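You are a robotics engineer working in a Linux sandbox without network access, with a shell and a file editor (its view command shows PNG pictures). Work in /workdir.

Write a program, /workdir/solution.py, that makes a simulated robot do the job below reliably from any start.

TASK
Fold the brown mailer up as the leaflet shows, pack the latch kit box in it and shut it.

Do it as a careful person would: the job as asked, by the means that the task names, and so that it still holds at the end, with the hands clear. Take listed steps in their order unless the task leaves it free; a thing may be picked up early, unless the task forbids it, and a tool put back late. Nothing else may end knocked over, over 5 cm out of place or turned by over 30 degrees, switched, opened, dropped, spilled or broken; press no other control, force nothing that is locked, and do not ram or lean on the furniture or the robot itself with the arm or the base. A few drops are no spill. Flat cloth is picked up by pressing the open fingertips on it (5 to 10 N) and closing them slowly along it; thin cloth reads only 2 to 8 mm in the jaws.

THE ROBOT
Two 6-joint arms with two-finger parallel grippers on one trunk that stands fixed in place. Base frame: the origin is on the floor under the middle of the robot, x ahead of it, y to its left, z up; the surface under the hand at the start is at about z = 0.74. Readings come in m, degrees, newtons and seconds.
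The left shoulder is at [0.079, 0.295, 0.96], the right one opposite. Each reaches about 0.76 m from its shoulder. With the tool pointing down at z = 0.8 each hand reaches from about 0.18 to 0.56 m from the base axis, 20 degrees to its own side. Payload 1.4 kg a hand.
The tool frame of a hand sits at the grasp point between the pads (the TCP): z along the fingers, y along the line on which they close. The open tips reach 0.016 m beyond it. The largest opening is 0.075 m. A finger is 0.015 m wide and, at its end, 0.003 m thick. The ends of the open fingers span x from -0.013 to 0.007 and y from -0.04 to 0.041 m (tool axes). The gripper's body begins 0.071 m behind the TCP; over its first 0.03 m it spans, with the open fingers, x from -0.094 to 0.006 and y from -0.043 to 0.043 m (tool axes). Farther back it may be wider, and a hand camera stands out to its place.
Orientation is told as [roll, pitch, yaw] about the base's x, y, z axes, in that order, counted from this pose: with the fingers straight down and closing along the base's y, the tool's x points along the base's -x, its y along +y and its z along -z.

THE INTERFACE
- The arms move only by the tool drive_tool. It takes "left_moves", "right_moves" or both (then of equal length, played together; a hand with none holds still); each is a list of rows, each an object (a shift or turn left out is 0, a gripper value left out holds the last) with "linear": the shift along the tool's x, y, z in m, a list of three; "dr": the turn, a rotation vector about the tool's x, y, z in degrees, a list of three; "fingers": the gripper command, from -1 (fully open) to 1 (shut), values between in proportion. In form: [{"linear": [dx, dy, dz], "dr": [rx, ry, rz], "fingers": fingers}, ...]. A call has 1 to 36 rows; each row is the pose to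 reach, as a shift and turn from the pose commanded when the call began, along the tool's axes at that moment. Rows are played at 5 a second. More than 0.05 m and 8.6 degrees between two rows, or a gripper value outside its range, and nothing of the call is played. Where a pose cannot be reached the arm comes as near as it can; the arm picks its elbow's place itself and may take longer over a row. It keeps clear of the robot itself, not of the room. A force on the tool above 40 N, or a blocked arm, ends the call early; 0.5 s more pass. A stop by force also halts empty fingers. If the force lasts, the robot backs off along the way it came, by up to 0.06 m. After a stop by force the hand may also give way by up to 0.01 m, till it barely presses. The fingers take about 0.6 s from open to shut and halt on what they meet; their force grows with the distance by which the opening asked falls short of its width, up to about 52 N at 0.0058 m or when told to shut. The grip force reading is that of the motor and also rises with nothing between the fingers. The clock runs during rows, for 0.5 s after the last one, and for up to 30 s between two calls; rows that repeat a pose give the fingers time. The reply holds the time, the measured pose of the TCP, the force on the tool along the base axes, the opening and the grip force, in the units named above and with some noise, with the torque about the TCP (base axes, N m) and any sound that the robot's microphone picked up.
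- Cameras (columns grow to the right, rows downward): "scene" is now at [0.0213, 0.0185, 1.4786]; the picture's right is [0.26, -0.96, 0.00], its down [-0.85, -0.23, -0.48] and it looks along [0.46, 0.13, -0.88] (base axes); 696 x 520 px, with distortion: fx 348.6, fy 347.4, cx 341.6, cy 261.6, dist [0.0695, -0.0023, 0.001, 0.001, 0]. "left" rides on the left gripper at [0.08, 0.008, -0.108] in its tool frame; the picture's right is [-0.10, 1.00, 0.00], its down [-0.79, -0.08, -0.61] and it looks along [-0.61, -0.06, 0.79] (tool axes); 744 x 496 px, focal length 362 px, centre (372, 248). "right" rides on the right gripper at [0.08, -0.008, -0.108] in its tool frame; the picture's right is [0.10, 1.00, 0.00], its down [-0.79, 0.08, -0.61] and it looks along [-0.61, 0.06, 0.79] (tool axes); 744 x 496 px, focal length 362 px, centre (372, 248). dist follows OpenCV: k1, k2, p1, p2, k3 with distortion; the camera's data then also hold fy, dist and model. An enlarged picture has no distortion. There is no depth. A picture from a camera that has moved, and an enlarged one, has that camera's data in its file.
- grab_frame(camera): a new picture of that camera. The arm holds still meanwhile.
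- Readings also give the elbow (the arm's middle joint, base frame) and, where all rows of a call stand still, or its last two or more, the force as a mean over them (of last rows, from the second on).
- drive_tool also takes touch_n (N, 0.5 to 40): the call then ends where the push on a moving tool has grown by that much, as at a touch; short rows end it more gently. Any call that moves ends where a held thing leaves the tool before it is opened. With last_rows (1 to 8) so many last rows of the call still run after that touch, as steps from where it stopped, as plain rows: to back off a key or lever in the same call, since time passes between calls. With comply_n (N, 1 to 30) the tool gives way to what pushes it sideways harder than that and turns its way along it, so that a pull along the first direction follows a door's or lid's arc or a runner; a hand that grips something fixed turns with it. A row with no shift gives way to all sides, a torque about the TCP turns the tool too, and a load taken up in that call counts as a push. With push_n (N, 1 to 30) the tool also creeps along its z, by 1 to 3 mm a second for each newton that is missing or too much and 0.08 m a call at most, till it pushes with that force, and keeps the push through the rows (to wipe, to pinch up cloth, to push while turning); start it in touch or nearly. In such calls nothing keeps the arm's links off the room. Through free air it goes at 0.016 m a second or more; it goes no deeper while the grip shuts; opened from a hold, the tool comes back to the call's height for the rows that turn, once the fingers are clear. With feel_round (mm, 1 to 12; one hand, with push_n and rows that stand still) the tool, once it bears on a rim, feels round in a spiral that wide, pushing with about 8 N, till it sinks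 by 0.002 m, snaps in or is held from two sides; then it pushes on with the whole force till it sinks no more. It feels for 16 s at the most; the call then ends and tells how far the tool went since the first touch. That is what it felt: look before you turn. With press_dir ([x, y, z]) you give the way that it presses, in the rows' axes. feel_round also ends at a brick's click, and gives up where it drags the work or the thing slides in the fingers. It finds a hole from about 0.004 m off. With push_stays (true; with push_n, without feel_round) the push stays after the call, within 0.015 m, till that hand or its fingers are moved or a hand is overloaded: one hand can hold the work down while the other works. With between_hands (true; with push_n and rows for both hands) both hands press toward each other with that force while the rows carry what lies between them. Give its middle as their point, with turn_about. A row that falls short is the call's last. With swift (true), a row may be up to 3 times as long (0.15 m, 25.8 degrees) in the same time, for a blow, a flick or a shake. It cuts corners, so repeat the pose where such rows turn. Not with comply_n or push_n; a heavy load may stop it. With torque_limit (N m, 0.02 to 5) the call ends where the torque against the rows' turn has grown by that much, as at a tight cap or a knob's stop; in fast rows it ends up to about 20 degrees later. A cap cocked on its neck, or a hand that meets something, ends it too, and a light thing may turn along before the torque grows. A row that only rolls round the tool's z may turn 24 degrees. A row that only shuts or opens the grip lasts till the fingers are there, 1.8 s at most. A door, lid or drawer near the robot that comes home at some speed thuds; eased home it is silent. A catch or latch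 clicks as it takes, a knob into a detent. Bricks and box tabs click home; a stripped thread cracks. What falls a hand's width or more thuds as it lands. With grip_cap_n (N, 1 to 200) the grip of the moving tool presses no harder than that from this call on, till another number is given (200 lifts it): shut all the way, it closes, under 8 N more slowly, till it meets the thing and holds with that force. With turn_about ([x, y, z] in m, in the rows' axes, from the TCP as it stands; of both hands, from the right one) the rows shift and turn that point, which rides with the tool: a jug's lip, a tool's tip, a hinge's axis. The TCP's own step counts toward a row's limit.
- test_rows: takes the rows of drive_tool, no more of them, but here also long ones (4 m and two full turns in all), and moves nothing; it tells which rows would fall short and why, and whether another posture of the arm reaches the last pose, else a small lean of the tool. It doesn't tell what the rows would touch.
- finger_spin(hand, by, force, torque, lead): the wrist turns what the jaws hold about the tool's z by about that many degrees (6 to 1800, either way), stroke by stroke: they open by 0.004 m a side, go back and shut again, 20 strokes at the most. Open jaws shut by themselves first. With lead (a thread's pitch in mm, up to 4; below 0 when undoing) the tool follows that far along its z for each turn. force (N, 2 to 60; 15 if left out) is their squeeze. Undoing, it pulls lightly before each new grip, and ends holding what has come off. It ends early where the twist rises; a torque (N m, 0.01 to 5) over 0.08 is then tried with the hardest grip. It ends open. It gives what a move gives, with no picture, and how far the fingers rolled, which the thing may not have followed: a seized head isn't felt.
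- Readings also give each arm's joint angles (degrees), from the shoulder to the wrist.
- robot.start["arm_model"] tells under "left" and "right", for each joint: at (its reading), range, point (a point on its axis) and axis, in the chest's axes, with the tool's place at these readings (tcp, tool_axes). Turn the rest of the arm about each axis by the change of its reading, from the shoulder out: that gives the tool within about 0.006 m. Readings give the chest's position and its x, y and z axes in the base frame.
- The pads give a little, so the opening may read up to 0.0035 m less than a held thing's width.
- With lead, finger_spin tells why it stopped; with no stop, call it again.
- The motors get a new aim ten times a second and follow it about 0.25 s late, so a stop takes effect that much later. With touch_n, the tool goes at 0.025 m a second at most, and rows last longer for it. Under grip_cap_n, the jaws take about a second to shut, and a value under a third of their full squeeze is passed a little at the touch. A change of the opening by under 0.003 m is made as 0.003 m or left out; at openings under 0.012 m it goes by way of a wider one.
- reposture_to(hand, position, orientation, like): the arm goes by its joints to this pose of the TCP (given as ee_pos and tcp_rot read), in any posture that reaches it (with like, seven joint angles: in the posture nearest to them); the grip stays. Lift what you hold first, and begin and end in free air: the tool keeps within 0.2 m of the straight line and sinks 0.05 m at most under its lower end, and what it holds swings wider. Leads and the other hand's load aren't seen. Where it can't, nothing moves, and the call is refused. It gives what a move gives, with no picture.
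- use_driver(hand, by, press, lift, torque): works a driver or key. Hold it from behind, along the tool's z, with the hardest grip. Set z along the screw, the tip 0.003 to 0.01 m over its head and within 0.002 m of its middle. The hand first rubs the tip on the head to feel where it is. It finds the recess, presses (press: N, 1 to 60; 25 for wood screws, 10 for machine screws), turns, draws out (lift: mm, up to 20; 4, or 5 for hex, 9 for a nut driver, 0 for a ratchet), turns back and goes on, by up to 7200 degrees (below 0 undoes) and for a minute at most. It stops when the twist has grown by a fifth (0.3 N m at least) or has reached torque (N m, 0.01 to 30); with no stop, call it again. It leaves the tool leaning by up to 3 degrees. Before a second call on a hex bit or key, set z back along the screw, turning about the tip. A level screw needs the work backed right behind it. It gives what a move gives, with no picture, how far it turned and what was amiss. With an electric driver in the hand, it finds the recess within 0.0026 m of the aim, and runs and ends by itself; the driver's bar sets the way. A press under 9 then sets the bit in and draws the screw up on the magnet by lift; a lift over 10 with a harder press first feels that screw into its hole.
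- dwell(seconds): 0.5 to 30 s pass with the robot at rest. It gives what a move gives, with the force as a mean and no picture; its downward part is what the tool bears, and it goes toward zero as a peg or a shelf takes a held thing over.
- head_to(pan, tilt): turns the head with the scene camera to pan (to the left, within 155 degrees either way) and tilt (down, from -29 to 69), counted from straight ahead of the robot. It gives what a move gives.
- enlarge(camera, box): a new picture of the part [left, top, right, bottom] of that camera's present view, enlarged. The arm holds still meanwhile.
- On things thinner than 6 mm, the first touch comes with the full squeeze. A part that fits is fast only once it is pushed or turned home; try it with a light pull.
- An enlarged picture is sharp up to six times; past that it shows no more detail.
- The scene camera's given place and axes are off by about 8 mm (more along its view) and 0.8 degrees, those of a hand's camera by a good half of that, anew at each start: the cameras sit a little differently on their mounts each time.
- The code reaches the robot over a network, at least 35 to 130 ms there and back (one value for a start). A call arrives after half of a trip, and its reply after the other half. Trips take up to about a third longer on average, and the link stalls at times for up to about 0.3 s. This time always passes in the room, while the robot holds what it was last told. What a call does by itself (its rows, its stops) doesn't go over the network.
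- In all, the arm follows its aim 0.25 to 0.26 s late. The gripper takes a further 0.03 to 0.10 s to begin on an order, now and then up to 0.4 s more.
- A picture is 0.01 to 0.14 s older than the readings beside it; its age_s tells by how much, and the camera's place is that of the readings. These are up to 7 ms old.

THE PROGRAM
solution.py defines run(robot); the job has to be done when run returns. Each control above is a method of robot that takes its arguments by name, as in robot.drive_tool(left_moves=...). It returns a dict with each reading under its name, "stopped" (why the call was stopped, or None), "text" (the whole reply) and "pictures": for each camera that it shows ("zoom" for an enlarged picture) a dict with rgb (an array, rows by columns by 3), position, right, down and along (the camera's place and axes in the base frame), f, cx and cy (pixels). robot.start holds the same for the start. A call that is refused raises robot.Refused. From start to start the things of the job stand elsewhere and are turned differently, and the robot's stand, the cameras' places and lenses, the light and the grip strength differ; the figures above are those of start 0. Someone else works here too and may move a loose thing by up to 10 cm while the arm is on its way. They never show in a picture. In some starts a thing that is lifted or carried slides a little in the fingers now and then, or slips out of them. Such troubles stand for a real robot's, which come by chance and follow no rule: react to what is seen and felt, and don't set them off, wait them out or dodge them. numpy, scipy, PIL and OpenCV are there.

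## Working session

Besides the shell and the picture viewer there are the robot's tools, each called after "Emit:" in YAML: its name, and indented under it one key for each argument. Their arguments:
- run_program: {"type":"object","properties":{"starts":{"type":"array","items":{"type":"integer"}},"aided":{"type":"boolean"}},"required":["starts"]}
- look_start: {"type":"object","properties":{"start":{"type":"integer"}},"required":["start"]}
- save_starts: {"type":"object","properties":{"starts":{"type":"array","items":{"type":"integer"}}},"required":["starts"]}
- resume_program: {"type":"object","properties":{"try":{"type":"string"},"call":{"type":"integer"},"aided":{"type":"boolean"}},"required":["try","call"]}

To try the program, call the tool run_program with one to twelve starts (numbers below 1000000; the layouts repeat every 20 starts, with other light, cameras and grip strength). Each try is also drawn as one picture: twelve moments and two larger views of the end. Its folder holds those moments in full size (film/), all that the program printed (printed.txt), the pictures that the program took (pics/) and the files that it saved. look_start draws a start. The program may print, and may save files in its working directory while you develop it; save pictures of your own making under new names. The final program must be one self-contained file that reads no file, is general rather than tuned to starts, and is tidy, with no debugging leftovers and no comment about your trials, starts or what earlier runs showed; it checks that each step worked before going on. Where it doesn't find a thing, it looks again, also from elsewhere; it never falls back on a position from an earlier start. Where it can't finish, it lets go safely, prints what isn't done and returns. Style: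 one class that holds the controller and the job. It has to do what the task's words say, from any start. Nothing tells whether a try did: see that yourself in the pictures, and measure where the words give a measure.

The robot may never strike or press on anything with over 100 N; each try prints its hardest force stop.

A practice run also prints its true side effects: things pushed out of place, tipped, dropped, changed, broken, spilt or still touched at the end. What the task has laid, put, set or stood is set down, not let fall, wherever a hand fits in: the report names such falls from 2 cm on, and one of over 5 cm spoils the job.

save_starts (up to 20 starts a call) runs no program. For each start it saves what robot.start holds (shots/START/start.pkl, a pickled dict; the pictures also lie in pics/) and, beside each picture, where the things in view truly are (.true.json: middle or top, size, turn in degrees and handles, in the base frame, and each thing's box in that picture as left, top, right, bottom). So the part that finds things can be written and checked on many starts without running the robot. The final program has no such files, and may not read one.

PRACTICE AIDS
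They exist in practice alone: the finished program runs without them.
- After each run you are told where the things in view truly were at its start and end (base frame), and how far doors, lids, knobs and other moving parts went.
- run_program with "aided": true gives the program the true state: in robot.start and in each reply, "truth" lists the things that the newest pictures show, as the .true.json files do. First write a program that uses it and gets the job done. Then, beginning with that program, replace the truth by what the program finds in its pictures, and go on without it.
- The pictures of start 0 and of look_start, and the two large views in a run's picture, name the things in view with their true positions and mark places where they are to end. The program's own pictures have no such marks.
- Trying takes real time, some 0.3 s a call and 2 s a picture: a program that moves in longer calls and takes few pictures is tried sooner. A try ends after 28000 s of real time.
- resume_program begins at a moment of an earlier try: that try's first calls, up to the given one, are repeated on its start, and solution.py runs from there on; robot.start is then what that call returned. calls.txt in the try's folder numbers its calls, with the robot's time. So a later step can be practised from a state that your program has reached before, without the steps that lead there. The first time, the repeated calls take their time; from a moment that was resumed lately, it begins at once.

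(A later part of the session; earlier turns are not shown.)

```bash
cd /workdir; cat src/00_base.py
```

```text
"""Fold a roll-end mailer, pack the latch kit box in it and shut it.

Lengths in the mailer's frame are in mm: u runs to the right along the hinge of the lid, v from
the front wall to the back wall, w up from the table. The base frame is in metres. A hand's pose
is that of the point between its fingertips.
"""
import re
from collections import namedtuple
from contextlib import suppress
from types import SimpleNamespace

import cv2
import numpy as np
from scipy.optimize import least_squares, lsq_linear
from scipy.spatial.distance import cdist
from scipy.spatial.transform import Rotation

HANDS = ("left", "right")
SIDE = {"left": -1, "right": 1}
OTHER = {"left": "right", "right": "left"}
TABLE = 0.74
CARD = 2.8
KIT = (104.0, 50.0, 28.0)
ROW_TIME = 0.2
CREASE_TIME = 15
TRIES = 7

# Frames (x, y, yaw) at which the arms work best: for the flat blank, for folding the small flaps,
# for rolling the side walls in, for shutting the lid, and for the kit box while it waits.
BLANK_PLACE = np.array([0.36, 0.03, -np.pi / 2])
FLAP_PLACE = np.array([0.385, 0.02, -np.pi / 2])
BOX_PLACE = np.array([0.415, 0.03, -np.pi / 2])
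LID_PLACE = np.array([0.41, 0.0, -np.pi / 2])
KIT_PLACE = np.array([0.55, -0.23, -2.1])
BENCH = np.array([(x, y, TABLE) for x in (0.15, 0.8) for y in (-0.5, 0.55)])
HEAD_POSES = ((0, 60), (25, 55), (-25, 55), (0, 45))

# The arm: its six joints among the seven readings, the fingertips in the tool frame, and how far
# friction keeps each joint behind its command.
JOINTS = [0, 1, 3, 4, 5, 6]
TOOL_DOWN = np.diag([-1.0, 1.0, -1.0])
TIP = np.array([0.007, 0.0, 0.014])
LAG = np.radians([0.25, 0.75, 0.65, 0.5, 0.45, 0.4])
# How far plans keep from the joints' limits; the elbow stays well bent.
MARGINS = np.array([(0.03, -0.03)] * 2 + [(0.5, -0.03)] + [(0.03, -0.03)] * 3)
STIFFNESS = np.array([80.0, 80.0, 80.0, 10.0, 10.0, 10.0])
# What lies between the motors and the links: give under weight (rad per N m) and play (rad).
GIVE = np.array([0.0, 0.76, 0.47, 5.3, 5.8, 0.0]) * 1e-3
PLAY_BY_MOTION = np.array([3.3, 1.1, 0.5, 0.5, 1.15, 1.1]) * 1e-3
PLAY_BY_WEIGHT = np.array([0.0, 0.0, 0.0, 2.0, 2.0, 0.0]) * 1e-3
# An arm's own errors, as mean and spread: six joint zeros, the shift and the tilt of its foot,
# the fingers' place across the tool, and the turn of the hand camera.
ERROR_MEAN = np.array([0, 5, 2.5, 0, 0, 0, 0, 0, -0.7, 0, 0, -1.1, 0, 0, 0]) * 1e-3
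ERROR_SPREAD = np.array([20, 6, 7, 25, 25, 40, 15, 15, 1.5, 3, 20, 0.8, 6, 6, 6]) * 1e-3

# The right half of the flat blank's outline.
HALF_BLANK = np.array([
    (0, -110.5), (5.5, -112.2), (9.5, -116.3), (11, -121.8), (90, -121.8), (90, -120.3),
    (119, -118.3), (144, -104.5), (144, -66), (140, -62), (156.3, -60.6), (156.3, -56.5),
    (223.5, -53.5), (223.5, 53.5), (156.3, 56.5), (156.3, 60.6), (140, 62), (144, 66),
    (144, 104.5), (119, 118.3), (90, 120.3), (82, 124), (91, 125.5), (100, 131), (109, 139),
    (118, 149), (127, 160), (135.5, 173), (135.5, 212), (82.2, 230.5), (82.2, 236.5),
    (77.3, 236.5), (77.3, 270), (75.5, 279), (70.5, 286.7), (63, 291.7), (54, 293.5), (0, 293.5)])
BLANK = np.vstack([HALF_BLANK, (HALF_BLANK * [-1, 1])[-2:0:-1]])
SLOTS = [np.array([(84.3, 18.6), (84.3, 43.2), (88.7, 43.2), (88.7, 18.6)])[::a * b] * [a, b]
         for a in (1, -1) for b in (1, -1)]

# The panels of the right half: the panel each hangs on, and its crease's place and direction.
HINGES = {
    "front": (None, (0, -59), (-1, 0)), "back": (None, (0, 59), (1, 0)),
    "lid": ("back", (0, 121.9), (1, 0)), "tuck": ("lid", (0, 236.5), (1, 0)),
    "front_ear": ("front", (90, 0), (0, -1)), "back_ear": ("back", (90, 0), (0, -1)),
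    "outer": (None, (93.2, 0), (0, -1)), "top": ("outer", (156.3, 0), (0, -1)),
    "inner": ("top", (163.1, 0), (0, -1)), "wing": ("lid", (82.2, 0), (0, -1))}
MIDDLE = ("front", "back", "lid", "tuck")
# Their outlines, counterclockwise; None is the floor.
OUTLINES = {
    None: [(93.2, -59), (93.2, 59)], "front": [(90, -121.8), (90, -59)],
    "back": [(90, 59), (90, 121.9)], "lid": [(82.2, 121.9), (82.2, 236.5)],
    "tuck": [(77.3, 236.5), (77.3, 272), (70.5, 286.7), (56, 293.5)],
    "front_ear": [(90, -62), (90, -120.3), (119, -118.3), (144, -104.5), (144, -62)],
    "back_ear": [(90, 62), (144, 62), (144, 104.5), (119, 118.3), (90, 120.3)],
    "outer": [(93.2, -60.6), (156.3, -60.6), (156.3, 60.6), (93.2, 60.6)],
    "top": [(156.3, -56.5), (163.1, -56.5), (163.1, 56.5), (156.3, 56.5)],
    "inner": [(163.1, -56.5), (223.5, -53.5), (223.5, 53.5), (163.1, 56.5)],
    "wing": [(82.2, 124), (91, 125.5), (109, 139), (127, 160), (135.5, 173), (135.5, 212),
             (82.2, 230.5)]}
FLAT = dict.fromkeys([*MIDDLE] + [f"{hand} {panel}" for hand in HANDS for panel in HINGES
                                  if panel not in MIDDLE], 0.0)

# A step of the job: an action with its details, the angles to which it should bend some creases,
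# the least angle that they must keep, and the clicks that must be heard.
Step = namedtuple("Step", "name action details shape least clicks", defaults=((), {}, 0, 0))


class Setback(Exception):
    """A step was cut short, and may be tried again."""


class Unfinished(Exception):
    """The job cannot be taken further."""


def unit(v):
    v = np.asarray(v, float)
    return v / np.linalg.norm(v)


def cross(a, b):
    return np.stack([a[..., 1] * b[..., 2] - a[..., 2] * b[..., 1],
                     a[..., 2] * b[..., 0] - a[..., 0] * b[..., 2],
                     a[..., 0] * b[..., 1] - a[..., 1] * b[..., 0]], -1)


def turn(vector):
    return cv2.Rodrigues(np.asarray(vector, float))[0]


def turn_vector(rotation):
    return Rotation.from_matrix(rotation).as_rotvec()


def read_pose(reply, hand):
    rotation = Rotation.from_euler("xyz", reply[hand + "_tcp_rot"], degrees=True).as_matrix()
    return np.array(reply[hand + "_ee_pos"]), rotation @ TOOL_DOWN


def read_arm(start, hand):
    model, chest = start["arm_model"][hand], np.array(start["chest position"])
    axes = np.array(model["axis"])[JOINTS]
    at = np.radians(model["at"])[JOINTS]
    return SimpleNamespace(
        at=at, limits=np.radians(model["range"])[JOINTS],
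        points=np.array(model["point"])[JOINTS] + chest,
        axes=axes / np.linalg.norm(axes, axis=1)[:, None], tcp=np.array(model["tcp"]) + chest,
        tool=Rotation.from_matrix(np.array(model["tool_axes"]).T).as_matrix(),
        error=ERROR_MEAN.copy(), aim=at.copy(), way=np.zeros(6), sent=at.copy(),
        command=read_pose(start, hand), opening=0.075, force=np.zeros(6))


def chain(arm, q):
    """The TCP, the tool's axes, and each joint's point and axis, as the motors read them."""
    rotation, shift = np.eye(3), np.zeros(3)
    points, axes = np.empty((6, 3)), np.empty((6, 3))
    for i in range(6):
        points[i], axes[i] = rotation @ arm.points[i] + shift, rotation @ arm.axes[i]
        rotation = rotation @ turn(arm.axes[i] * (q[i] - arm.at[i]))
        shift = points[i] - rotation @ arm.points[i]
    return rotation @ arm.tcp + shift, rotation @ arm.tool, points, axes


def error_terms(arm, q, way):
    """The fingertips' pose as read, its Jacobian, and its error: a known part, and one column
    for each of the arm's own errors."""
    tcp, tool, points, axes = chain(arm, q)
    tip = tcp + tool @ TIP
    jacobian = np.vstack([cross(axes, tip - points).T, axes.T])
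    masses = np.array([0.0, 1.47, 0.98, 0.47, 0.4, 0.7])[:, None]
    centres = np.array([points[0], (points[1] + points[2]) / 2, (points[2] + points[3]) / 2,
                        (points[3] + points[5]) / 2, points[5], tcp + tool @ [-0.04, 0, -0.09]])
    levers = (np.cumsum((masses * centres)[::-1], 0)[::-1]
              - np.cumsum(masses[::-1], 0)[::-1] * points)
    weight = 9.81 * (axes[:, 1] * levers[:, 0] - axes[:, 0] * levers[:, 1])
    known = jacobian @ (GIVE * weight + PLAY_BY_WEIGHT * np.tanh(weight / 0.1)
                        - PLAY_BY_MOTION * way)
    known[:3] += (0.0004 * tool[:, 2] - 0.0011 * np.array([axes[1, 1], -axes[1, 0], 0.0])
                  - 0.002 * (points[3] - points[1]))
    columns = np.zeros((6, 12))
    columns[:, :6] = jacobian
    columns[:3, 6:9] = np.eye(3)
    columns[:3, 9:11] = cross(np.eye(3)[:2], tip - points[0]).T
    columns[3:5, 9:11] = np.eye(2)
    columns[:3, 11] = tool[:, 0]
    return tip, tool, jacobian, known, columns


def true_pose(arm, q, way):
    tip, tool, jacobian, known, columns = error_terms(arm, q, way)
    error = known + columns @ arm.error[:12]
    return tip + error[:3], turn(error[3:]) @ tool, jacobian


def solve_joints(arm, tip, tool, q, way=0.0, as_read=False):
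    """Joint readings near q for a pose, and by how much (m) they miss it. The tool's turn
    yields before its place."""
    scale = np.array([1, 1, 1, 0.05, 0.05, 0.05])
    low, high = (arm.limits if as_read else arm.limits + MARGINS).T
    q, best = np.clip(q, low, high), (None, np.inf)
    for _ in range(50):
        if as_read:
            at, axes, points, joint_axes = chain(arm, q)
            jacobian = np.vstack([cross(joint_axes, at - points).T, joint_axes.T])
        else:
            at, axes, jacobian = true_pose(arm, q, way)
        miss = np.r_[tip - at, turn_vector(tool @ axes.T)] * scale
        if np.linalg.norm(miss) < best[1]:
            best = q, np.linalg.norm(miss)
            slope = np.vstack([jacobian * scale[:, None], 1e-3 * np.eye(6)])
            step = lsq_linear(slope, np.r_[miss, np.zeros(6)], method="bvls",
                              bounds=(np.maximum(low - q, -0.4), np.minimum(high - q, 0.4))).x
        else:
            step = step / 2
        if np.abs(step).max() < 1e-4:
            break
        q = best[0] + step
    return best


def split_rows(arms, starts, rows):
    """Rows of (joint command, opening) for each hand, with long steps split. Near a stretched
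    elbow or wrist the steps are short, as the links follow the motors only slowly there."""
    fine = {hand: [] for hand in rows}
    for ends in zip(*rows.values()):
        parts = 1
        for hand, (q, _) in zip(rows, ends):
            (p0, r0), (p1, r1) = chain(arms[hand], starts[hand])[:2], chain(arms[hand], q)[:2]
            stretch = 1 / np.maximum(np.sin([starts[hand], q] * np.array([0, 0, 0.5, 0, 1, 0])), 0.2)
            parts = max(parts, np.linalg.norm(p1 - p0) / 0.047,
                        np.degrees(np.linalg.norm(turn_vector(r1 @ r0.T))) / 8.2,
                        *np.abs(stretch[1] - stretch[0])[[2, 4]] / [0.1, 0.4])
        for hand, (q, opening) in zip(rows, ends):
            steps = np.linspace(starts[hand], q, int(np.ceil(parts)) + 1)[1:]
            fine[hand] += [(step, opening) for step in steps]
        starts = {hand: q for hand, (q, _) in zip(rows, ends)}
    return fine


def goal(place, axes, opening=0.0, force=(0, 0, 0), torque=(0, 0, 0)):
    """Where a hand is to be, how far open (mm), and how it is to push (N) and twist (N m) there."""
    return np.array(place, float), axes, opening, np.array([*force, *torque], float)


def shifted(target, shift=(0, 0, 0), back=0.0):
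    """A goal moved by `shift` and drawn `back` along its fingers, with no push."""
    place, axes, opening, _ = target
    return goal(place + shift - back * axes[:, 2], axes, opening)


def tool_axes(along, camera):
    """The tool frame with its fingers pointing `along` and its camera on the side `camera`."""
    z = unit(along)
    x = unit(camera - (camera @ z) * z)
    return np.column_stack([x, cross(z, x), z])


def leaning(toward, tilt, camera):
    """The tool frame whose fingers lean by `tilt` toward one bearing, with the camera at another
    (degrees from the u axis)."""
    toward, tilt, camera = np.radians([toward, tilt, camera])
    return (turn(tilt * np.array([np.sin(toward), -np.cos(toward), 0]))
            @ tool_axes([0, 0, -1], np.array([np.cos(camera), np.sin(camera), 0])))


def pad(place, axes, opening, force=(0, 0, 0), facing=1):
    """The goal that puts the tip of one pad at `place`: the one facing along the tool's y, or
    (facing -1) against it."""
    return goal(place + facing * axes[:, 1] * opening / 2, axes, opening, force)


def poke(place, normal, axes, force=(0, 0, 0)):
    """The goal in which the shut fingers' end, coming along `normal`, meets a face at `place`."""
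    middle = place - normal * (np.abs(normal @ axes) @ [5.5, 3.0, 0.0])
    return goal(middle + axes @ [5.5, 0, -1], axes, 0, force)


def folded(panel, angles):
    """The turn and the shift that take a panel from the flat blank to where it is folded."""
    if panel is None:
        return np.eye(3), np.zeros(3)
    parent, place, direction = HINGES[panel]
    rotation, shift = folded(parent, angles)
    own = turn(np.radians(angles.get(panel, 0.0)) * np.array([*direction, 0.0]))
    pivot = np.array([*place, CARD / 2])
    return rotation @ own, shift + rotation @ (pivot - own @ pivot)


def on_panel(panel, place, **angles):
    rotation, shift = folded(panel, angles)
    return rotation @ place + shift


def to_base(frame, points):
    """Points of a frame (x, y, yaw) on the table, given in mm, in the base frame."""
    return np.asarray(points, float) @ turn([0, 0, frame[2]]).T / 1000 + [*frame[:2], TABLE]


def to_frame(frame, points):
    return (np.asarray(points, float) - [*frame[:2], TABLE]) @ turn([0, 0, frame[2]]) * 1000


def lifted(outline, w):
    outline = np.asarray(outline, float)
    return np.concatenate([outline, np.full(outline.shape[:-1] + (1,), float(w))], -1)


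def moved(picture, correction):
    """The picture with its camera shifted and turned by `correction`."""
    rotation = turn(correction[3:6])
    return {**picture, "position": picture["position"] + correction[:3],
            **{key: rotation @ picture[key] for key in ("right", "down", "along")}}


def project(picture, points):
    offset = points - picture["position"]
    depth = np.maximum(offset @ picture["along"], 1e-3)
    x, y = offset @ picture["right"] / depth, offset @ picture["down"] / depth
    if "dist" in picture:
        k1, k2, p1, p2, k3 = picture["dist"]
        r = np.minimum(x * x + y * y, 4.0)
        gain = 1 + r * (k1 + r * (k2 + r * k3))
        x, y = (x * gain + 2 * p1 * x * y + p2 * (r + 2 * x * x),
                y * gain + p1 * (r + 2 * y * y) + 2 * p2 * x * y)
    return np.stack([picture["cx"] + picture["f"] * x,
                     picture["cy"] + picture.get("fy", picture["f"]) * y], -1)


def sample(image, pixels):
    pixels = pixels.astype(np.float32)
    return cv2.remap(image, pixels[..., 0], pixels[..., 1], cv2.INTER_LINEAR,
                     borderMode=cv2.BORDER_REPLICATE)


def warmth(rgb):
    """High on brown card, low on the bench and on the robot."""
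    smooth = cv2.GaussianBlur(rgb.astype(np.float32), (0, 0), 0.7)
    return smooth[..., 0] - 0.5 * (smooth[..., 1] + smooth[..., 2])


def blank_edges():
    """Points along the blank's plain edges, with their outward normals."""
    points, normals = [], []
    for outline in [BLANK] + SLOTS:
        for a, b in zip(outline, np.roll(outline, -1, 0)):
            count = int(np.linalg.norm(b - a) / 4)
            for k in range(count if count > 1 else 0):
                u, v = a + (b - a) * (k + 0.5) / count
                at_tab = abs(u) > 222 and 17 < abs(v) < 45
                at_cut = (135 < abs(u) < 150 and 58 < abs(v) < 64
                          or 80 < abs(u) < 100 and 118 < v < 132)
                if not (at_tab or at_cut):
                    points.append((u, v, CARD))
                    normals.append(unit([b[1] - a[1], a[0] - b[0], 0]))
    return np.array(points), np.array(normals)


def match_edges(picture, image, points, normals, reach, hidden=None):
    """Where, within `reach` pixels of each edge point, the image falls off most steeply outward.
    Gives the points that found an edge, with the edge's pixel and normal."""
    at = project(picture, points)
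    along = project(picture, points + 0.001 * cross(normals, np.array([0.0, 0, 1]))) - at
    out = along[:, ::-1] * [1, -1] / np.maximum(np.linalg.norm(along, axis=1), 1e-9)[:, None]
    out *= np.sign(np.sum(out * (project(picture, points + 0.001 * normals) - at), 1))[:, None]
    seen = np.all((at > 4) & (at < np.array(image.shape[::-1]) - 5), 1)
    if hidden is not None:
        seen[seen] = ~hidden[at[seen, 1].astype(int), at[seen, 0].astype(int)]
    index = np.flatnonzero(seen)
    if len(index) < 20:
        return index[:0], at[:0], out[:0]
    at, out = at[index], out[index]
    steps = np.arange(-reach - 3, reach + 3.01, 0.5)
    profile = sample(image, at[:, None] + out[:, None] * steps[:, None])
    fall, steps = profile[:, :-4] - profile[:, 4:], steps[2:-2]
    best = (fall * (1 - 0.4 * (steps / (reach + 3)) ** 2))[:, 1:-1].argmax(1) + 1
    before, peak, after = (fall[np.arange(len(at)), best + k] for k in (-1, 0, 1))
    fine = np.clip(0.5 * (before - after) / np.minimum(before - 2 * peak + after, -1e-6), -1, 1)
    good = peak > max(3.0, 0.3 * np.percentile(peak, 75))
    return index[good], (at + out * (steps[best] + 0.5 * fine)[:, None])[good], out[good]


def fit_blank(picture, frame, spread, reaches, hidden=None):
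    """Fit the flat blank's outline to a picture by correcting the camera (6 values) and the
    blank's frame (3 values), each by about its `spread`."""
    image, x, spread = warmth(picture["rgb"]), np.zeros(9), np.array(spread)
    points, normals = blank_edges()
    for reach in reaches:
        now = frame + x[6:]
        index, pixels, out = match_edges(moved(picture, x), image, to_base(now, points),
                                         normals @ turn([0, 0, now[2]]).T, reach, hidden)
        if len(index) < 50:
            return None

        def misses(y):
            at = project(moved(picture, y * spread), to_base(frame + (y * spread)[6:], points[index]))
            return np.r_[np.sum((at - pixels) * out, 1), 0.5 * y]

        fit = least_squares(misses, x / spread, loss="cauchy", f_scale=max(0.5, reach / 5),
                            x_scale="jac", max_nfev=15)
        x = fit.x * spread
    close = np.abs(fit.fun[:-9]) < 1.2
    slope = fit.jac[:-9, :6] / spread[:6]
    return SimpleNamespace(camera=x[:6], frame=frame + x[6:], share=close.mean(),
                           count=int(close.sum()), information=slope.T @ slope)


def gripper_mask(hand):
    """Where a hand's own open gripper may stand in its camera's picture."""
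    outline = np.array([(270, 180), (310, 190), (310, 380), (440, 380), (440, 330), (450, 170),
                        (505, 170), (565, 260), (744, 370), (744, 496), (75, 496), (80, 385),
                        (210, 255)])
    if hand == "right":
        outline = outline * [-1, 1] + [744, 0]
    return cv2.fillPoly(np.zeros((496, 744), np.uint8), [outline.astype(np.int32)], 1) > 0


def find_fingertips(pictures, tool):
    """The middle of the open fingertips, as the first picture's camera is said to see it."""
    left, top, zoom = 200, 150, 4
    grey = np.percentile([p["rgb"][top:top + 120, left:left + 350].mean(2) for p in pictures], 75, 0)
    grey = cv2.resize(grey.astype(np.float32), None, fx=zoom, fy=zoom, interpolation=cv2.INTER_CUBIC)
    picture, rays = pictures[0], []
    for start in (0, 175 * zoom):
        part = grey[:, start:start + 175 * zoom]
        level = (np.percentile(part[-60:], 12) + np.median(part[:100])) / 2
        labels = cv2.connectedComponents((part < level).astype(np.uint8))[1]
        if not labels[-1].any():
            return None
        rows, columns = np.nonzero(labels == np.bincount(labels[-1][labels[-1] > 0]).argmax())
        end = (rows > rows.min() + 3) & (rows <= rows.min() + 8)
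        x = left + (start + columns[end].mean() + 0.5) / zoom - 0.5
        y = top + (rows.min() + 0.5) / zoom - 0.5
        rays.append(picture["along"] + (picture["right"] * (x - picture["cx"])
                                        + picture["down"] * (y - picture["cy"])) / picture["f"])
    span = np.column_stack([-rays[0], rays[1]])
    depths = np.linalg.lstsq(span, 0.078 * tool[:, 1], rcond=None)[0]
    if np.linalg.norm(span @ depths - 0.078 * tool[:, 1]) > 0.002:
        return None
    return picture["position"] + (depths[0] * rays[0] + depths[1] * rays[1]) / 2



def fit_errors(arm, views, seen):
    """An arm's errors from views (picture, fit, joints, their last ways) of the blank, in which
    the fingertips are `seen` at a place of the tool frame. Also each view's miss (m)."""
    equations = []
    for picture, fit, q, way in views:
        tip, tool, _, known, columns = error_terms(arm, q, way)
        lever = tip + tool @ (seen - TIP) - picture["position"]
        found = picture["position"] + fit.camera[:3] + turn(fit.camera[3:]) @ lever
        carry = np.eye(6)
        carry[:3, 3:] = -cross(np.eye(3), lever)
        doubt = (0.25 * carry @ np.linalg.inv(fit.information) @ carry.T
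                 + np.diag([0.0004] * 3 + [0.0015] * 3) ** 2)
        equations.append((np.hstack([columns, np.vstack([np.zeros((3, 3)), tool])]),
                          np.r_[found - tip, fit.camera[3:]] - known, np.linalg.inv(doubt)))
    trust = np.ones(len(equations))
    for _ in range(5):
        normal, right = np.diag(ERROR_SPREAD ** -2.0), ERROR_MEAN / ERROR_SPREAD ** 2
        for share, (a, b, weight) in zip(trust, equations):
            normal, right = normal + share * a.T @ weight @ a, right + share * a.T @ weight @ b
        error = np.linalg.solve(normal, right)
        trust = [1 / (1 + (a @ error - b) @ weight @ (a @ error - b) / 20)
                 for a, b, weight in equations]
    return error, np.array([np.linalg.norm((a @ error - b)[:3]) for a, b, _ in equations])
```

```bash
cd /workdir; cat src/05_kit.py src/06_model.py src/07_moves.py
```

```text
def kit_corners(frame, low=0.0):
    return to_base(frame, [(u * KIT[0] / 2, v * KIT[1] / 2, w)
                           for u in (-1, 1) for v in (-1, 1) for w in (low, KIT[2])])


def fit_kit(picture, near=(0.42, -0.15), low=0.0):
    """The frame of the blue patch whose outline is that of the kit box, or None. Under the
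    height `low` the box may lie in shadow."""
    rgb = cv2.GaussianBlur(picture["rgb"].astype(np.float32), (0, 0), 0.8)
    tint = (rgb[..., 2] - rgb[..., 0]) / (rgb.sum(2) + 30)
    blue = (tint > np.percentile(tint, 70) + 0.08).astype(np.uint8)
    scale = picture["f"] / 750
    blue = cv2.morphologyEx(blue, cv2.MORPH_CLOSE, np.ones((int(16 * scale) | 1,) * 2, np.uint8))
    bearings = np.radians(np.arange(0, 360, 10))
    bearings = np.array([np.cos(bearings), np.sin(bearings)])
    best = (2.5 * scale, None)
    for outline in cv2.findContours(blue, cv2.RETR_EXTERNAL, cv2.CHAIN_APPROX_SIMPLE)[0]:
        if not 2000 < cv2.contourArea(cv2.convexHull(outline)) / scale ** 2 < 20000:
            continue
        extent = (outline[:, 0] @ bearings).max(0)
        for yaw in np.radians([0, 45, 90, 135]):
            fit = least_squares(
                lambda x: (project(picture, kit_corners(x, low)) @ bearings).max(0) - extent - 0.5,
                [*near, yaw], x_scale=[0.01, 0.01, 0.2], max_nfev=25)
            best = min(best, (np.sqrt(np.mean(fit.fun ** 2)), fit.x), key=lambda b: b[0])
    return best[1]


def own_side(creases, hand):
    """The creases' angles under the names that they have on a hand's side."""
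    return {name.removeprefix(hand + " "): angle for name, angle in creases.items()}


def build_model():
    """The panels, each with its side and the half-planes that bound it, and points along their
    edges, each with its panel's number and its outward normal."""
    panels, owners, points, normals = [], [], [], []
    for panel, outline in OUTLINES.items():
        outline, hands = np.array(outline, float), HANDS
        if panel in MIDDLE or panel is None:
            outline, hands = np.vstack([outline, outline[::-1] * [-1, 1]]), ["right"]
        sides = np.roll(outline, -1, 0) - outline
        lengths = np.linalg.norm(sides, axis=1)
        outward = sides[:, ::-1] * [1, -1] / lengths[:, None]
        for hand in hands:
            for corner, side, length, normal in zip(outline, sides, lengths, outward):
                count = int(length / 5)
                points += [(*corner + side * (k + 0.5) / count, CARD / 2) for k in range(count)]
                normals += [(*normal, 0)] * count
                owners += [len(panels)] * count
            panels.append((hand, panel, outward, np.sum(outward * outline, 1)))
    return SimpleNamespace(panels=panels, owners=np.array(owners), points=np.array(points),
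                           normals=np.array(normals))


MODEL = build_model()


def pose_model(creases):
    """Each panel's turn and shift, and the place of each edge point."""
    turns, shifts = [], []
    for hand, panel, _, _ in MODEL.panels:
        rotation, shift = folded(panel, own_side(creases, hand))
        turns.append(rotation * [[SIDE[hand]], [1], [1]])
        shifts.append(shift * [SIDE[hand], 1, 1])
    turns, shifts = np.array(turns), np.array(shifts)
    return turns, shifts, np.einsum("nij,nj->ni", turns[MODEL.owners], MODEL.points) + shifts[MODEL.owners]


def first_hit(turns, shifts, eye, points):
    """How far behind each point its line of sight first meets a panel, and which."""
    lengths = np.linalg.norm(points - eye, axis=1)
    depths = np.full((len(turns), len(points)), np.inf)
    for k, (_, _, outward, bounds) in enumerate(MODEL.panels):
        origin, rays = (eye - shifts[k]) @ turns[k], (points - eye) @ turns[k]
        share = (CARD / 2 - origin[2]) / np.where(rays[:, 2] == 0, 1e-9, rays[:, 2])
        inside = np.all((origin[:2] + share[:, None] * rays[:, :2]) @ outward.T <= bounds, 1)
        depths[k, inside] = ((share - 1) * lengths)[inside]
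    return depths.min(0), depths.argmin(0)


def visible_edges(view, frame, creases):
    """The model's edge points that a view should show: their numbers, their offsets to the card's
    surface, their pixels and outward normals, and whether they lie on the outline."""
    turns, shifts, points = pose_model(creases)
    eye, faces = to_frame(frame, view.picture["position"]), turns[MODEL.owners, :, 2]
    normals = np.einsum("nij,nj->ni", turns[MODEL.owners], MODEL.normals)
    across = cross(points - eye, cross(normals, faces))
    across /= np.copysign(np.linalg.norm(across, axis=1), np.sum(across * normals, 1))[:, None]
    offsets = faces * CARD / 2 * np.sign(np.sum(across * faces, 1))[:, None]
    depths, hits = first_hit(turns, shifts, eye, np.vstack([points - across, points + offsets + 2.5 * across]))
    (inner, outer), (own, beyond) = depths.reshape(2, -1), hits.reshape(2, -1)
    outline = np.isinf(outer)
    behind = turns[beyond, :, 2]
    flush = (~outline & (np.abs(np.sum(behind * faces, 1)) > 0.9)
             & (np.abs(np.sum(behind * (points - shifts[beyond]), 1) - CARD / 2) < 2.5))
    offsets[~outline] = 0
    pixels = project(view.picture, to_base(frame, points + offsets))
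    out = project(view.picture, to_base(frame, points + offsets + across)) - pixels
    seen = (((own == MODEL.owners) | (inner > -4)) & (outer > -6) & ~flush
            & (sample(view.clear, pixels[None])[0] > 0))
    return np.flatnonzero(seen), offsets[seen], pixels[seen], out[seen], outline[seen]


def edge_strength(view, pixels, out, outline, steps):
    """How much the picture looks like the expected edges, `steps` mm outward from them: the
    outline is a fall of warmth, any other edge a step or a dark line in brightness."""
    grid = pixels[:, None] + out[:, None] * steps[:, None]
    along = out[:, None, ::-1] * [1, -1]

    def read(image, at):
        return sum(sample(image, grid + at * out[:, None] + k * along) for k in (-2, 0, 2)) / 3

    fall = (read(view.warmth, -1) - read(view.warmth, 1)) / view.contrast
    before, on, after = (read(view.light, at) for at in (-2.5, 0, 2.5))
    step = np.abs(read(view.light, -1) - read(view.light, 1))
    return np.where(outline[:, None], fall, np.maximum(np.minimum(before, after) - on, 0.7 * step) / 0.15)


def make_view(picture, capsules):
    """A picture made ready for fitting, with the arms' capsules (two ends, radius) masked."""
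    clear = np.zeros(picture["rgb"].shape[:2], np.uint8)
    clear[6:-6, 6:-6] = 1
    for first, last, radius in capsules:
        for centre in np.linspace(first, last, 8):
            depth = (centre - picture["position"]) @ picture["along"]
            if depth > 0.1:
                cv2.circle(clear, np.clip(project(picture, centre), -9999, 9999).astype(int),
                           int(radius * picture["f"] / depth), 0, -1)
    image = warmth(picture["rgb"])
    low, high = np.percentile(image, (30, 90))
    light = cv2.GaussianBlur(picture["rgb"].astype(np.float32).mean(2), (0, 0), 0.7)
    return SimpleNamespace(picture=picture, clear=clear, warmth=image, light=np.log(light + 15),
                           contrast=max(0.3 * (high - low), 5))


def support(view, frame, creases):
    """For each edge point in view, how well the picture bears it out, from 0 to 1, and its
    weight: points that fall on the same spot of the picture share one."""
    _, _, pixels, out, outline = visible_edges(view, frame, creases)
    if len(pixels) == 0:
        return np.zeros(1), np.ones(1)
    strength = edge_strength(view, pixels, out, outline, np.array([-1.5, 0, 1.5]))
    spacing = 5 * np.median(np.linalg.norm(out, axis=1))
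    crowd = np.maximum(1 - (cdist(pixels, pixels) / spacing) ** 2, 0).sum(1)
    return np.clip((strength * [0.8, 1, 0.8]).max(1), 0, 1), 1 / crowd


def score(view, frame, creases):
    marks, weights = support(view, frame, creases)
    return float(weights @ (marks - 0.55))


def agreement(view, frame, creases):
    marks, weights = support(view, frame, creases)
    return float(weights @ marks / weights.sum())


def refine(view, frame, creases, reaches, spread=5.0):
    """Fit the frame and the creases' angles to the nearest edges within `reaches` mm."""
    names = list(creases)
    start = np.array([*frame, *creases.values()], float)
    scale, x = np.array([0.05, 0.05, 0.3] + [spread] * len(names)), np.zeros(len(start))

    def state(y):
        values = start + y * scale
        return values[:3], dict(zip(names, values[3:]))

    for reach in reaches:
        index, offsets, pixels, out, outline = visible_edges(view, *state(x))
        if len(index) < 40:
            break
        steps = np.arange(-reach, reach + 0.1, 0.5)
        strength = edge_strength(view, pixels, out, outline, steps)
        best = (strength * (1 - 0.5 * (steps / reach) ** 2)).argmax(1)
        found = np.clip(strength[np.arange(len(best)), best], 0, 1)
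        weights = (found > 0.4) * found * np.where(outline, 1, 0.3)
        targets, normals = pixels + out * steps[best, None], out / np.sum(out * out, 1)[:, None]

        def misses(y):
            now, angles = state(y)
            at = project(view.picture, to_base(now, pose_model(angles)[2][index] + offsets))
            return np.sum((at - targets) * normals, 1)

        miss = misses(x)
        slope = np.column_stack([misses(x + 0.01 * e) - miss for e in np.eye(len(x))]) / 0.01
        step = np.zeros(len(x))
        for width in np.array([1, 0.5, 0.3, 0.2, 0.2]) * max(reach, 3):
            trust = 0.2 * weights / (1 + ((miss + slope @ step) / width) ** 2) / max(reach / 3, 1) ** 2
            step = -np.linalg.solve(slope.T * trust @ slope + np.eye(len(x)), slope.T * trust @ miss + x)
        x = x + step
    return state(x)


def fit_mailer(view, frame, guesses, loose, reaches=(14, 9, 5)):
    """The frame and the creases that fit a view best, from several guesses of the creases. Those
    named in `loose` may have any angle."""
    fits = []
    for creases in guesses:
        place, creases = refine(view, frame, creases, reaches)
        for name in loose:
            options = [creases] + [{**creases, name: angle} for angle in range(-12, 109, 4)]
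            marks = [score(view, place, option) for option in options]
            creases = options[np.argmax(marks) if max(marks) > marks[0] + 2 else 0]
        fits.append(refine(view, place, creases, (5, 3, 3)))
    return max(fits, key=lambda fit: score(view, *fit))


def fit_lid(view, frame):
    """The frame and the creases of the finished box, whose lid may be anywhere. Edges alone can
    take a lid that is ajar for a shut one. Shut, it covers the opening with evenly lit card; with
    just its flap in, it leaves no gap that is darker than the front wall."""
    def light(rows):
        points = [[(u, v, w) for u in range(-60, 61, 4)] for v, w in rows]
        return np.median(sample(view.light, project(view.picture, to_base(frame, points))), 1)

    cover, wall = light((v, 63.5) for v in range(-50, 51, 2)), light([(-60.5, 40)])[0]
    box = dict.fromkeys(FLAT, 90.0)
    if np.ptp(cover) < 0.3:
        return refine(view, frame, box, (3, 3), 3.0)
    if cover.min() > wall - 0.3:
        return frame, {**box, "lid": 70.0, "tuck": 103.0}
    guesses = [max(({**box, "lid": lid, "tuck": tuck} for tuck in range(45, 86, 8)),
                   key=lambda creases: score(view, frame, creases)) for lid in range(2, 57, 6)]
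    return max((refine(view, frame, creases, (9, 5, 3), 3.0) for creases in guesses),
               key=lambda fit: score(view, *fit))


def search_mailer(picture, near, creases):
    """Rough frames that the mailer may have, the likeliest first, by its outline as seen near a
    place."""
    cell, half = 0.005, 64
    x, y = np.meshgrid(np.arange(-0.2, 1.05, cell), np.arange(-0.7, 0.9, cell))
    rgb = cv2.GaussianBlur(picture["rgb"].astype(np.float32), (0, 0), 1.0)
    tint = np.clip((rgb[..., 0] - rgb[..., 2]) / (rgb.sum(2) + 60), -0.05, 0.2)
    plan = sample(tint, project(picture, np.stack([x, y, np.full_like(x, TABLE)], -1)))
    points, eye, matches = pose_model(creases)[2], picture["position"], []
    for yaw in np.radians(np.arange(-180, 180, 4)):
        rays = to_base((*near[:2], yaw), points) - eye
        shadow = ((eye + rays * (TABLE - eye[2]) / rays[:, 2:])[:, :2] - near[:2]) / cell + half
        shape = np.zeros((2 * half + 1, 2 * half + 1), np.uint8)
        for k in range(len(MODEL.panels)):
            corners = np.round(shadow[MODEL.owners == k] * 16).astype(np.int32)
            cv2.fillPoly(shape, [cv2.convexHull(corners)], 1, shift=4)
        ring = cv2.dilate(shape, np.ones((7, 7), np.uint8)) - shape
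        rim = shape - cv2.erode(shape, np.ones((7, 7), np.uint8))
        kernel = 0.5 * rim / rim.sum() + 0.5 * shape / shape.sum() - ring / ring.sum()
        match = cv2.matchTemplate(plan, kernel.astype(np.float32), cv2.TM_CCORR)
        row, column = np.unravel_index(match.argmax(), match.shape)
        at = (row + half, column + half)
        matches.append((match[row, column], np.array([x[at], y[at], yaw])))
    marks = np.array([mark for mark, _ in matches])
    peaks = np.flatnonzero(marks >= np.max([np.roll(marks, k) for k in range(-4, 5)], 0))
    return [matches[k][1] for k in sorted(peaks, key=lambda k: -marks[k])[:3]]


def tipped(target, tip):
    """A goal that goes along when the mailer is tipped over its edge on the hand's side."""
    place, axes, opening, force = target
    rotation, pivot = turn([0, np.radians(tip), 0]), np.array([93.0, 0, 0])
    return pivot + rotation @ (place - pivot), rotation @ axes, opening, force


def by_front(tip=0.0, press=0.0):
    """The goal of a hand that holds the front wall."""
    return tipped(goal((40, -59, 38), leaning(180, 45, 0), 0, (0, 0, -press)), tip)


def by_lid(high=False, tip=0.0, press=0.0, back=88.5, opening=0.0):
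    """The goal of a hand that holds the lid, with the back wall standing at the angle `back`."""
    place = on_panel("back", (*((55, 225) if high else (62, 175)), CARD / 2), back=back)
    axes = turn([np.radians(back - 90), 0, 0]) @ leaning(180, 58, 0)
    return tipped(goal(place, axes, opening, (0, 0, -press)), tip)


def along(course, value):
    """A table's other columns, interpolated at a value of its first."""
    return [np.interp(value, course[:, 0], column) for column in course.T[1:]]


# For each small flap: where the fingertip pushes it, how the hand leans at first and at last
# (see `leaning`), and the push.
FLAP_PUSHES = {
    "back_ear": ((130, 77, 0), (180, 58, -85), (135, 55, -120), 1.5),
    "front_ear": ((130, -77, 0), (175, 62, -90), (160, 55, -110), 1.5),
    "wing": ((124, 192, 0), (180, 58, -85), (135, 55, -120), 2.5)}

# Rolling a side wall in: the inner wall's slope; the creases outer and top; the fingertip's
# distance from the inner crease; how the hand leans; its opening; the push.
ROLL_COURSE = np.array([
    (16, 10, 3, 46, 165, 62, -95, 0, 0.5), (55, 42, 7, 46, 165, 60, -95, 0, 1.1),
    (100, 86, 8, 46, 140, 45, -90, 0, 1.3), (120, 91, 17, 46, 130, 41, -90, 30, 2.2),
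    (150, 90, 46, 46, 120, 38, -90, 62, 2.2), (180, 90, 78, 46, 112, 36, -90, 66, 2.4),
    (220, 90, 88, 48, 100, 34, -90, 50, 2.4), (245, 90, 90, 51, 88, 33, -90, 33, 1.5),
    (270, 90, 90, 52, 90, 33, -90, 10, 0.0)])

# The kit box's way into the mailer, round the front of the open wing.
KIT_ROUTE = ((260, -10, 30), (170, -15, 92), (7, -12, 92), (7, -3, 70), (7, 3, 24))

# Tucking the lid in: the tuck flap's slope; the lid's crease; the front fingertip's distance from
# the flap's crease; the hand's roll; the rear fingertip's gap to the lid; the push along v and w.
TUCK_COURSE = np.array([
    (25, 0, 48, -5, 40, 0, 0), (50, 3, 48, -7, 35, -0.3, -0.5), (72, 11, 48, -10, 25, -0.3, -1.8),
    (98, 14, 48, -12, 15, 0.4, -3.2), (126, 14, 46, -12, 0, 0.8, -4), (144, 29, 42, -12, 0, -0.3, -4.5),
    (160, 45, 38, -2, 0, 0, -4.5), (175, 60, 35, 12, 0, 0.4, -4.5), (183, 70, 28, 18, 0, 0.4, -4.5)])


def rolling(slope, snug=0.0):
    """The goal of the hand that rolls a side wall in, and the inner wall's axes, at a slope. The
    jaws are closer by `snug`."""
    outer, top, far, *lean, opening, push = along(ROLL_COURSE, slope)
    angles = {"outer": outer, "top": top, "inner": slope - outer - top}
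    face = folded("inner", angles)[0]
    place = on_panel("inner", (163.1 + far, -5, -2 * (slope < 200)), **angles)
    return pad(place, leaning(*lean), opening - snug, push * face[:, 2], facing=-1), face
```

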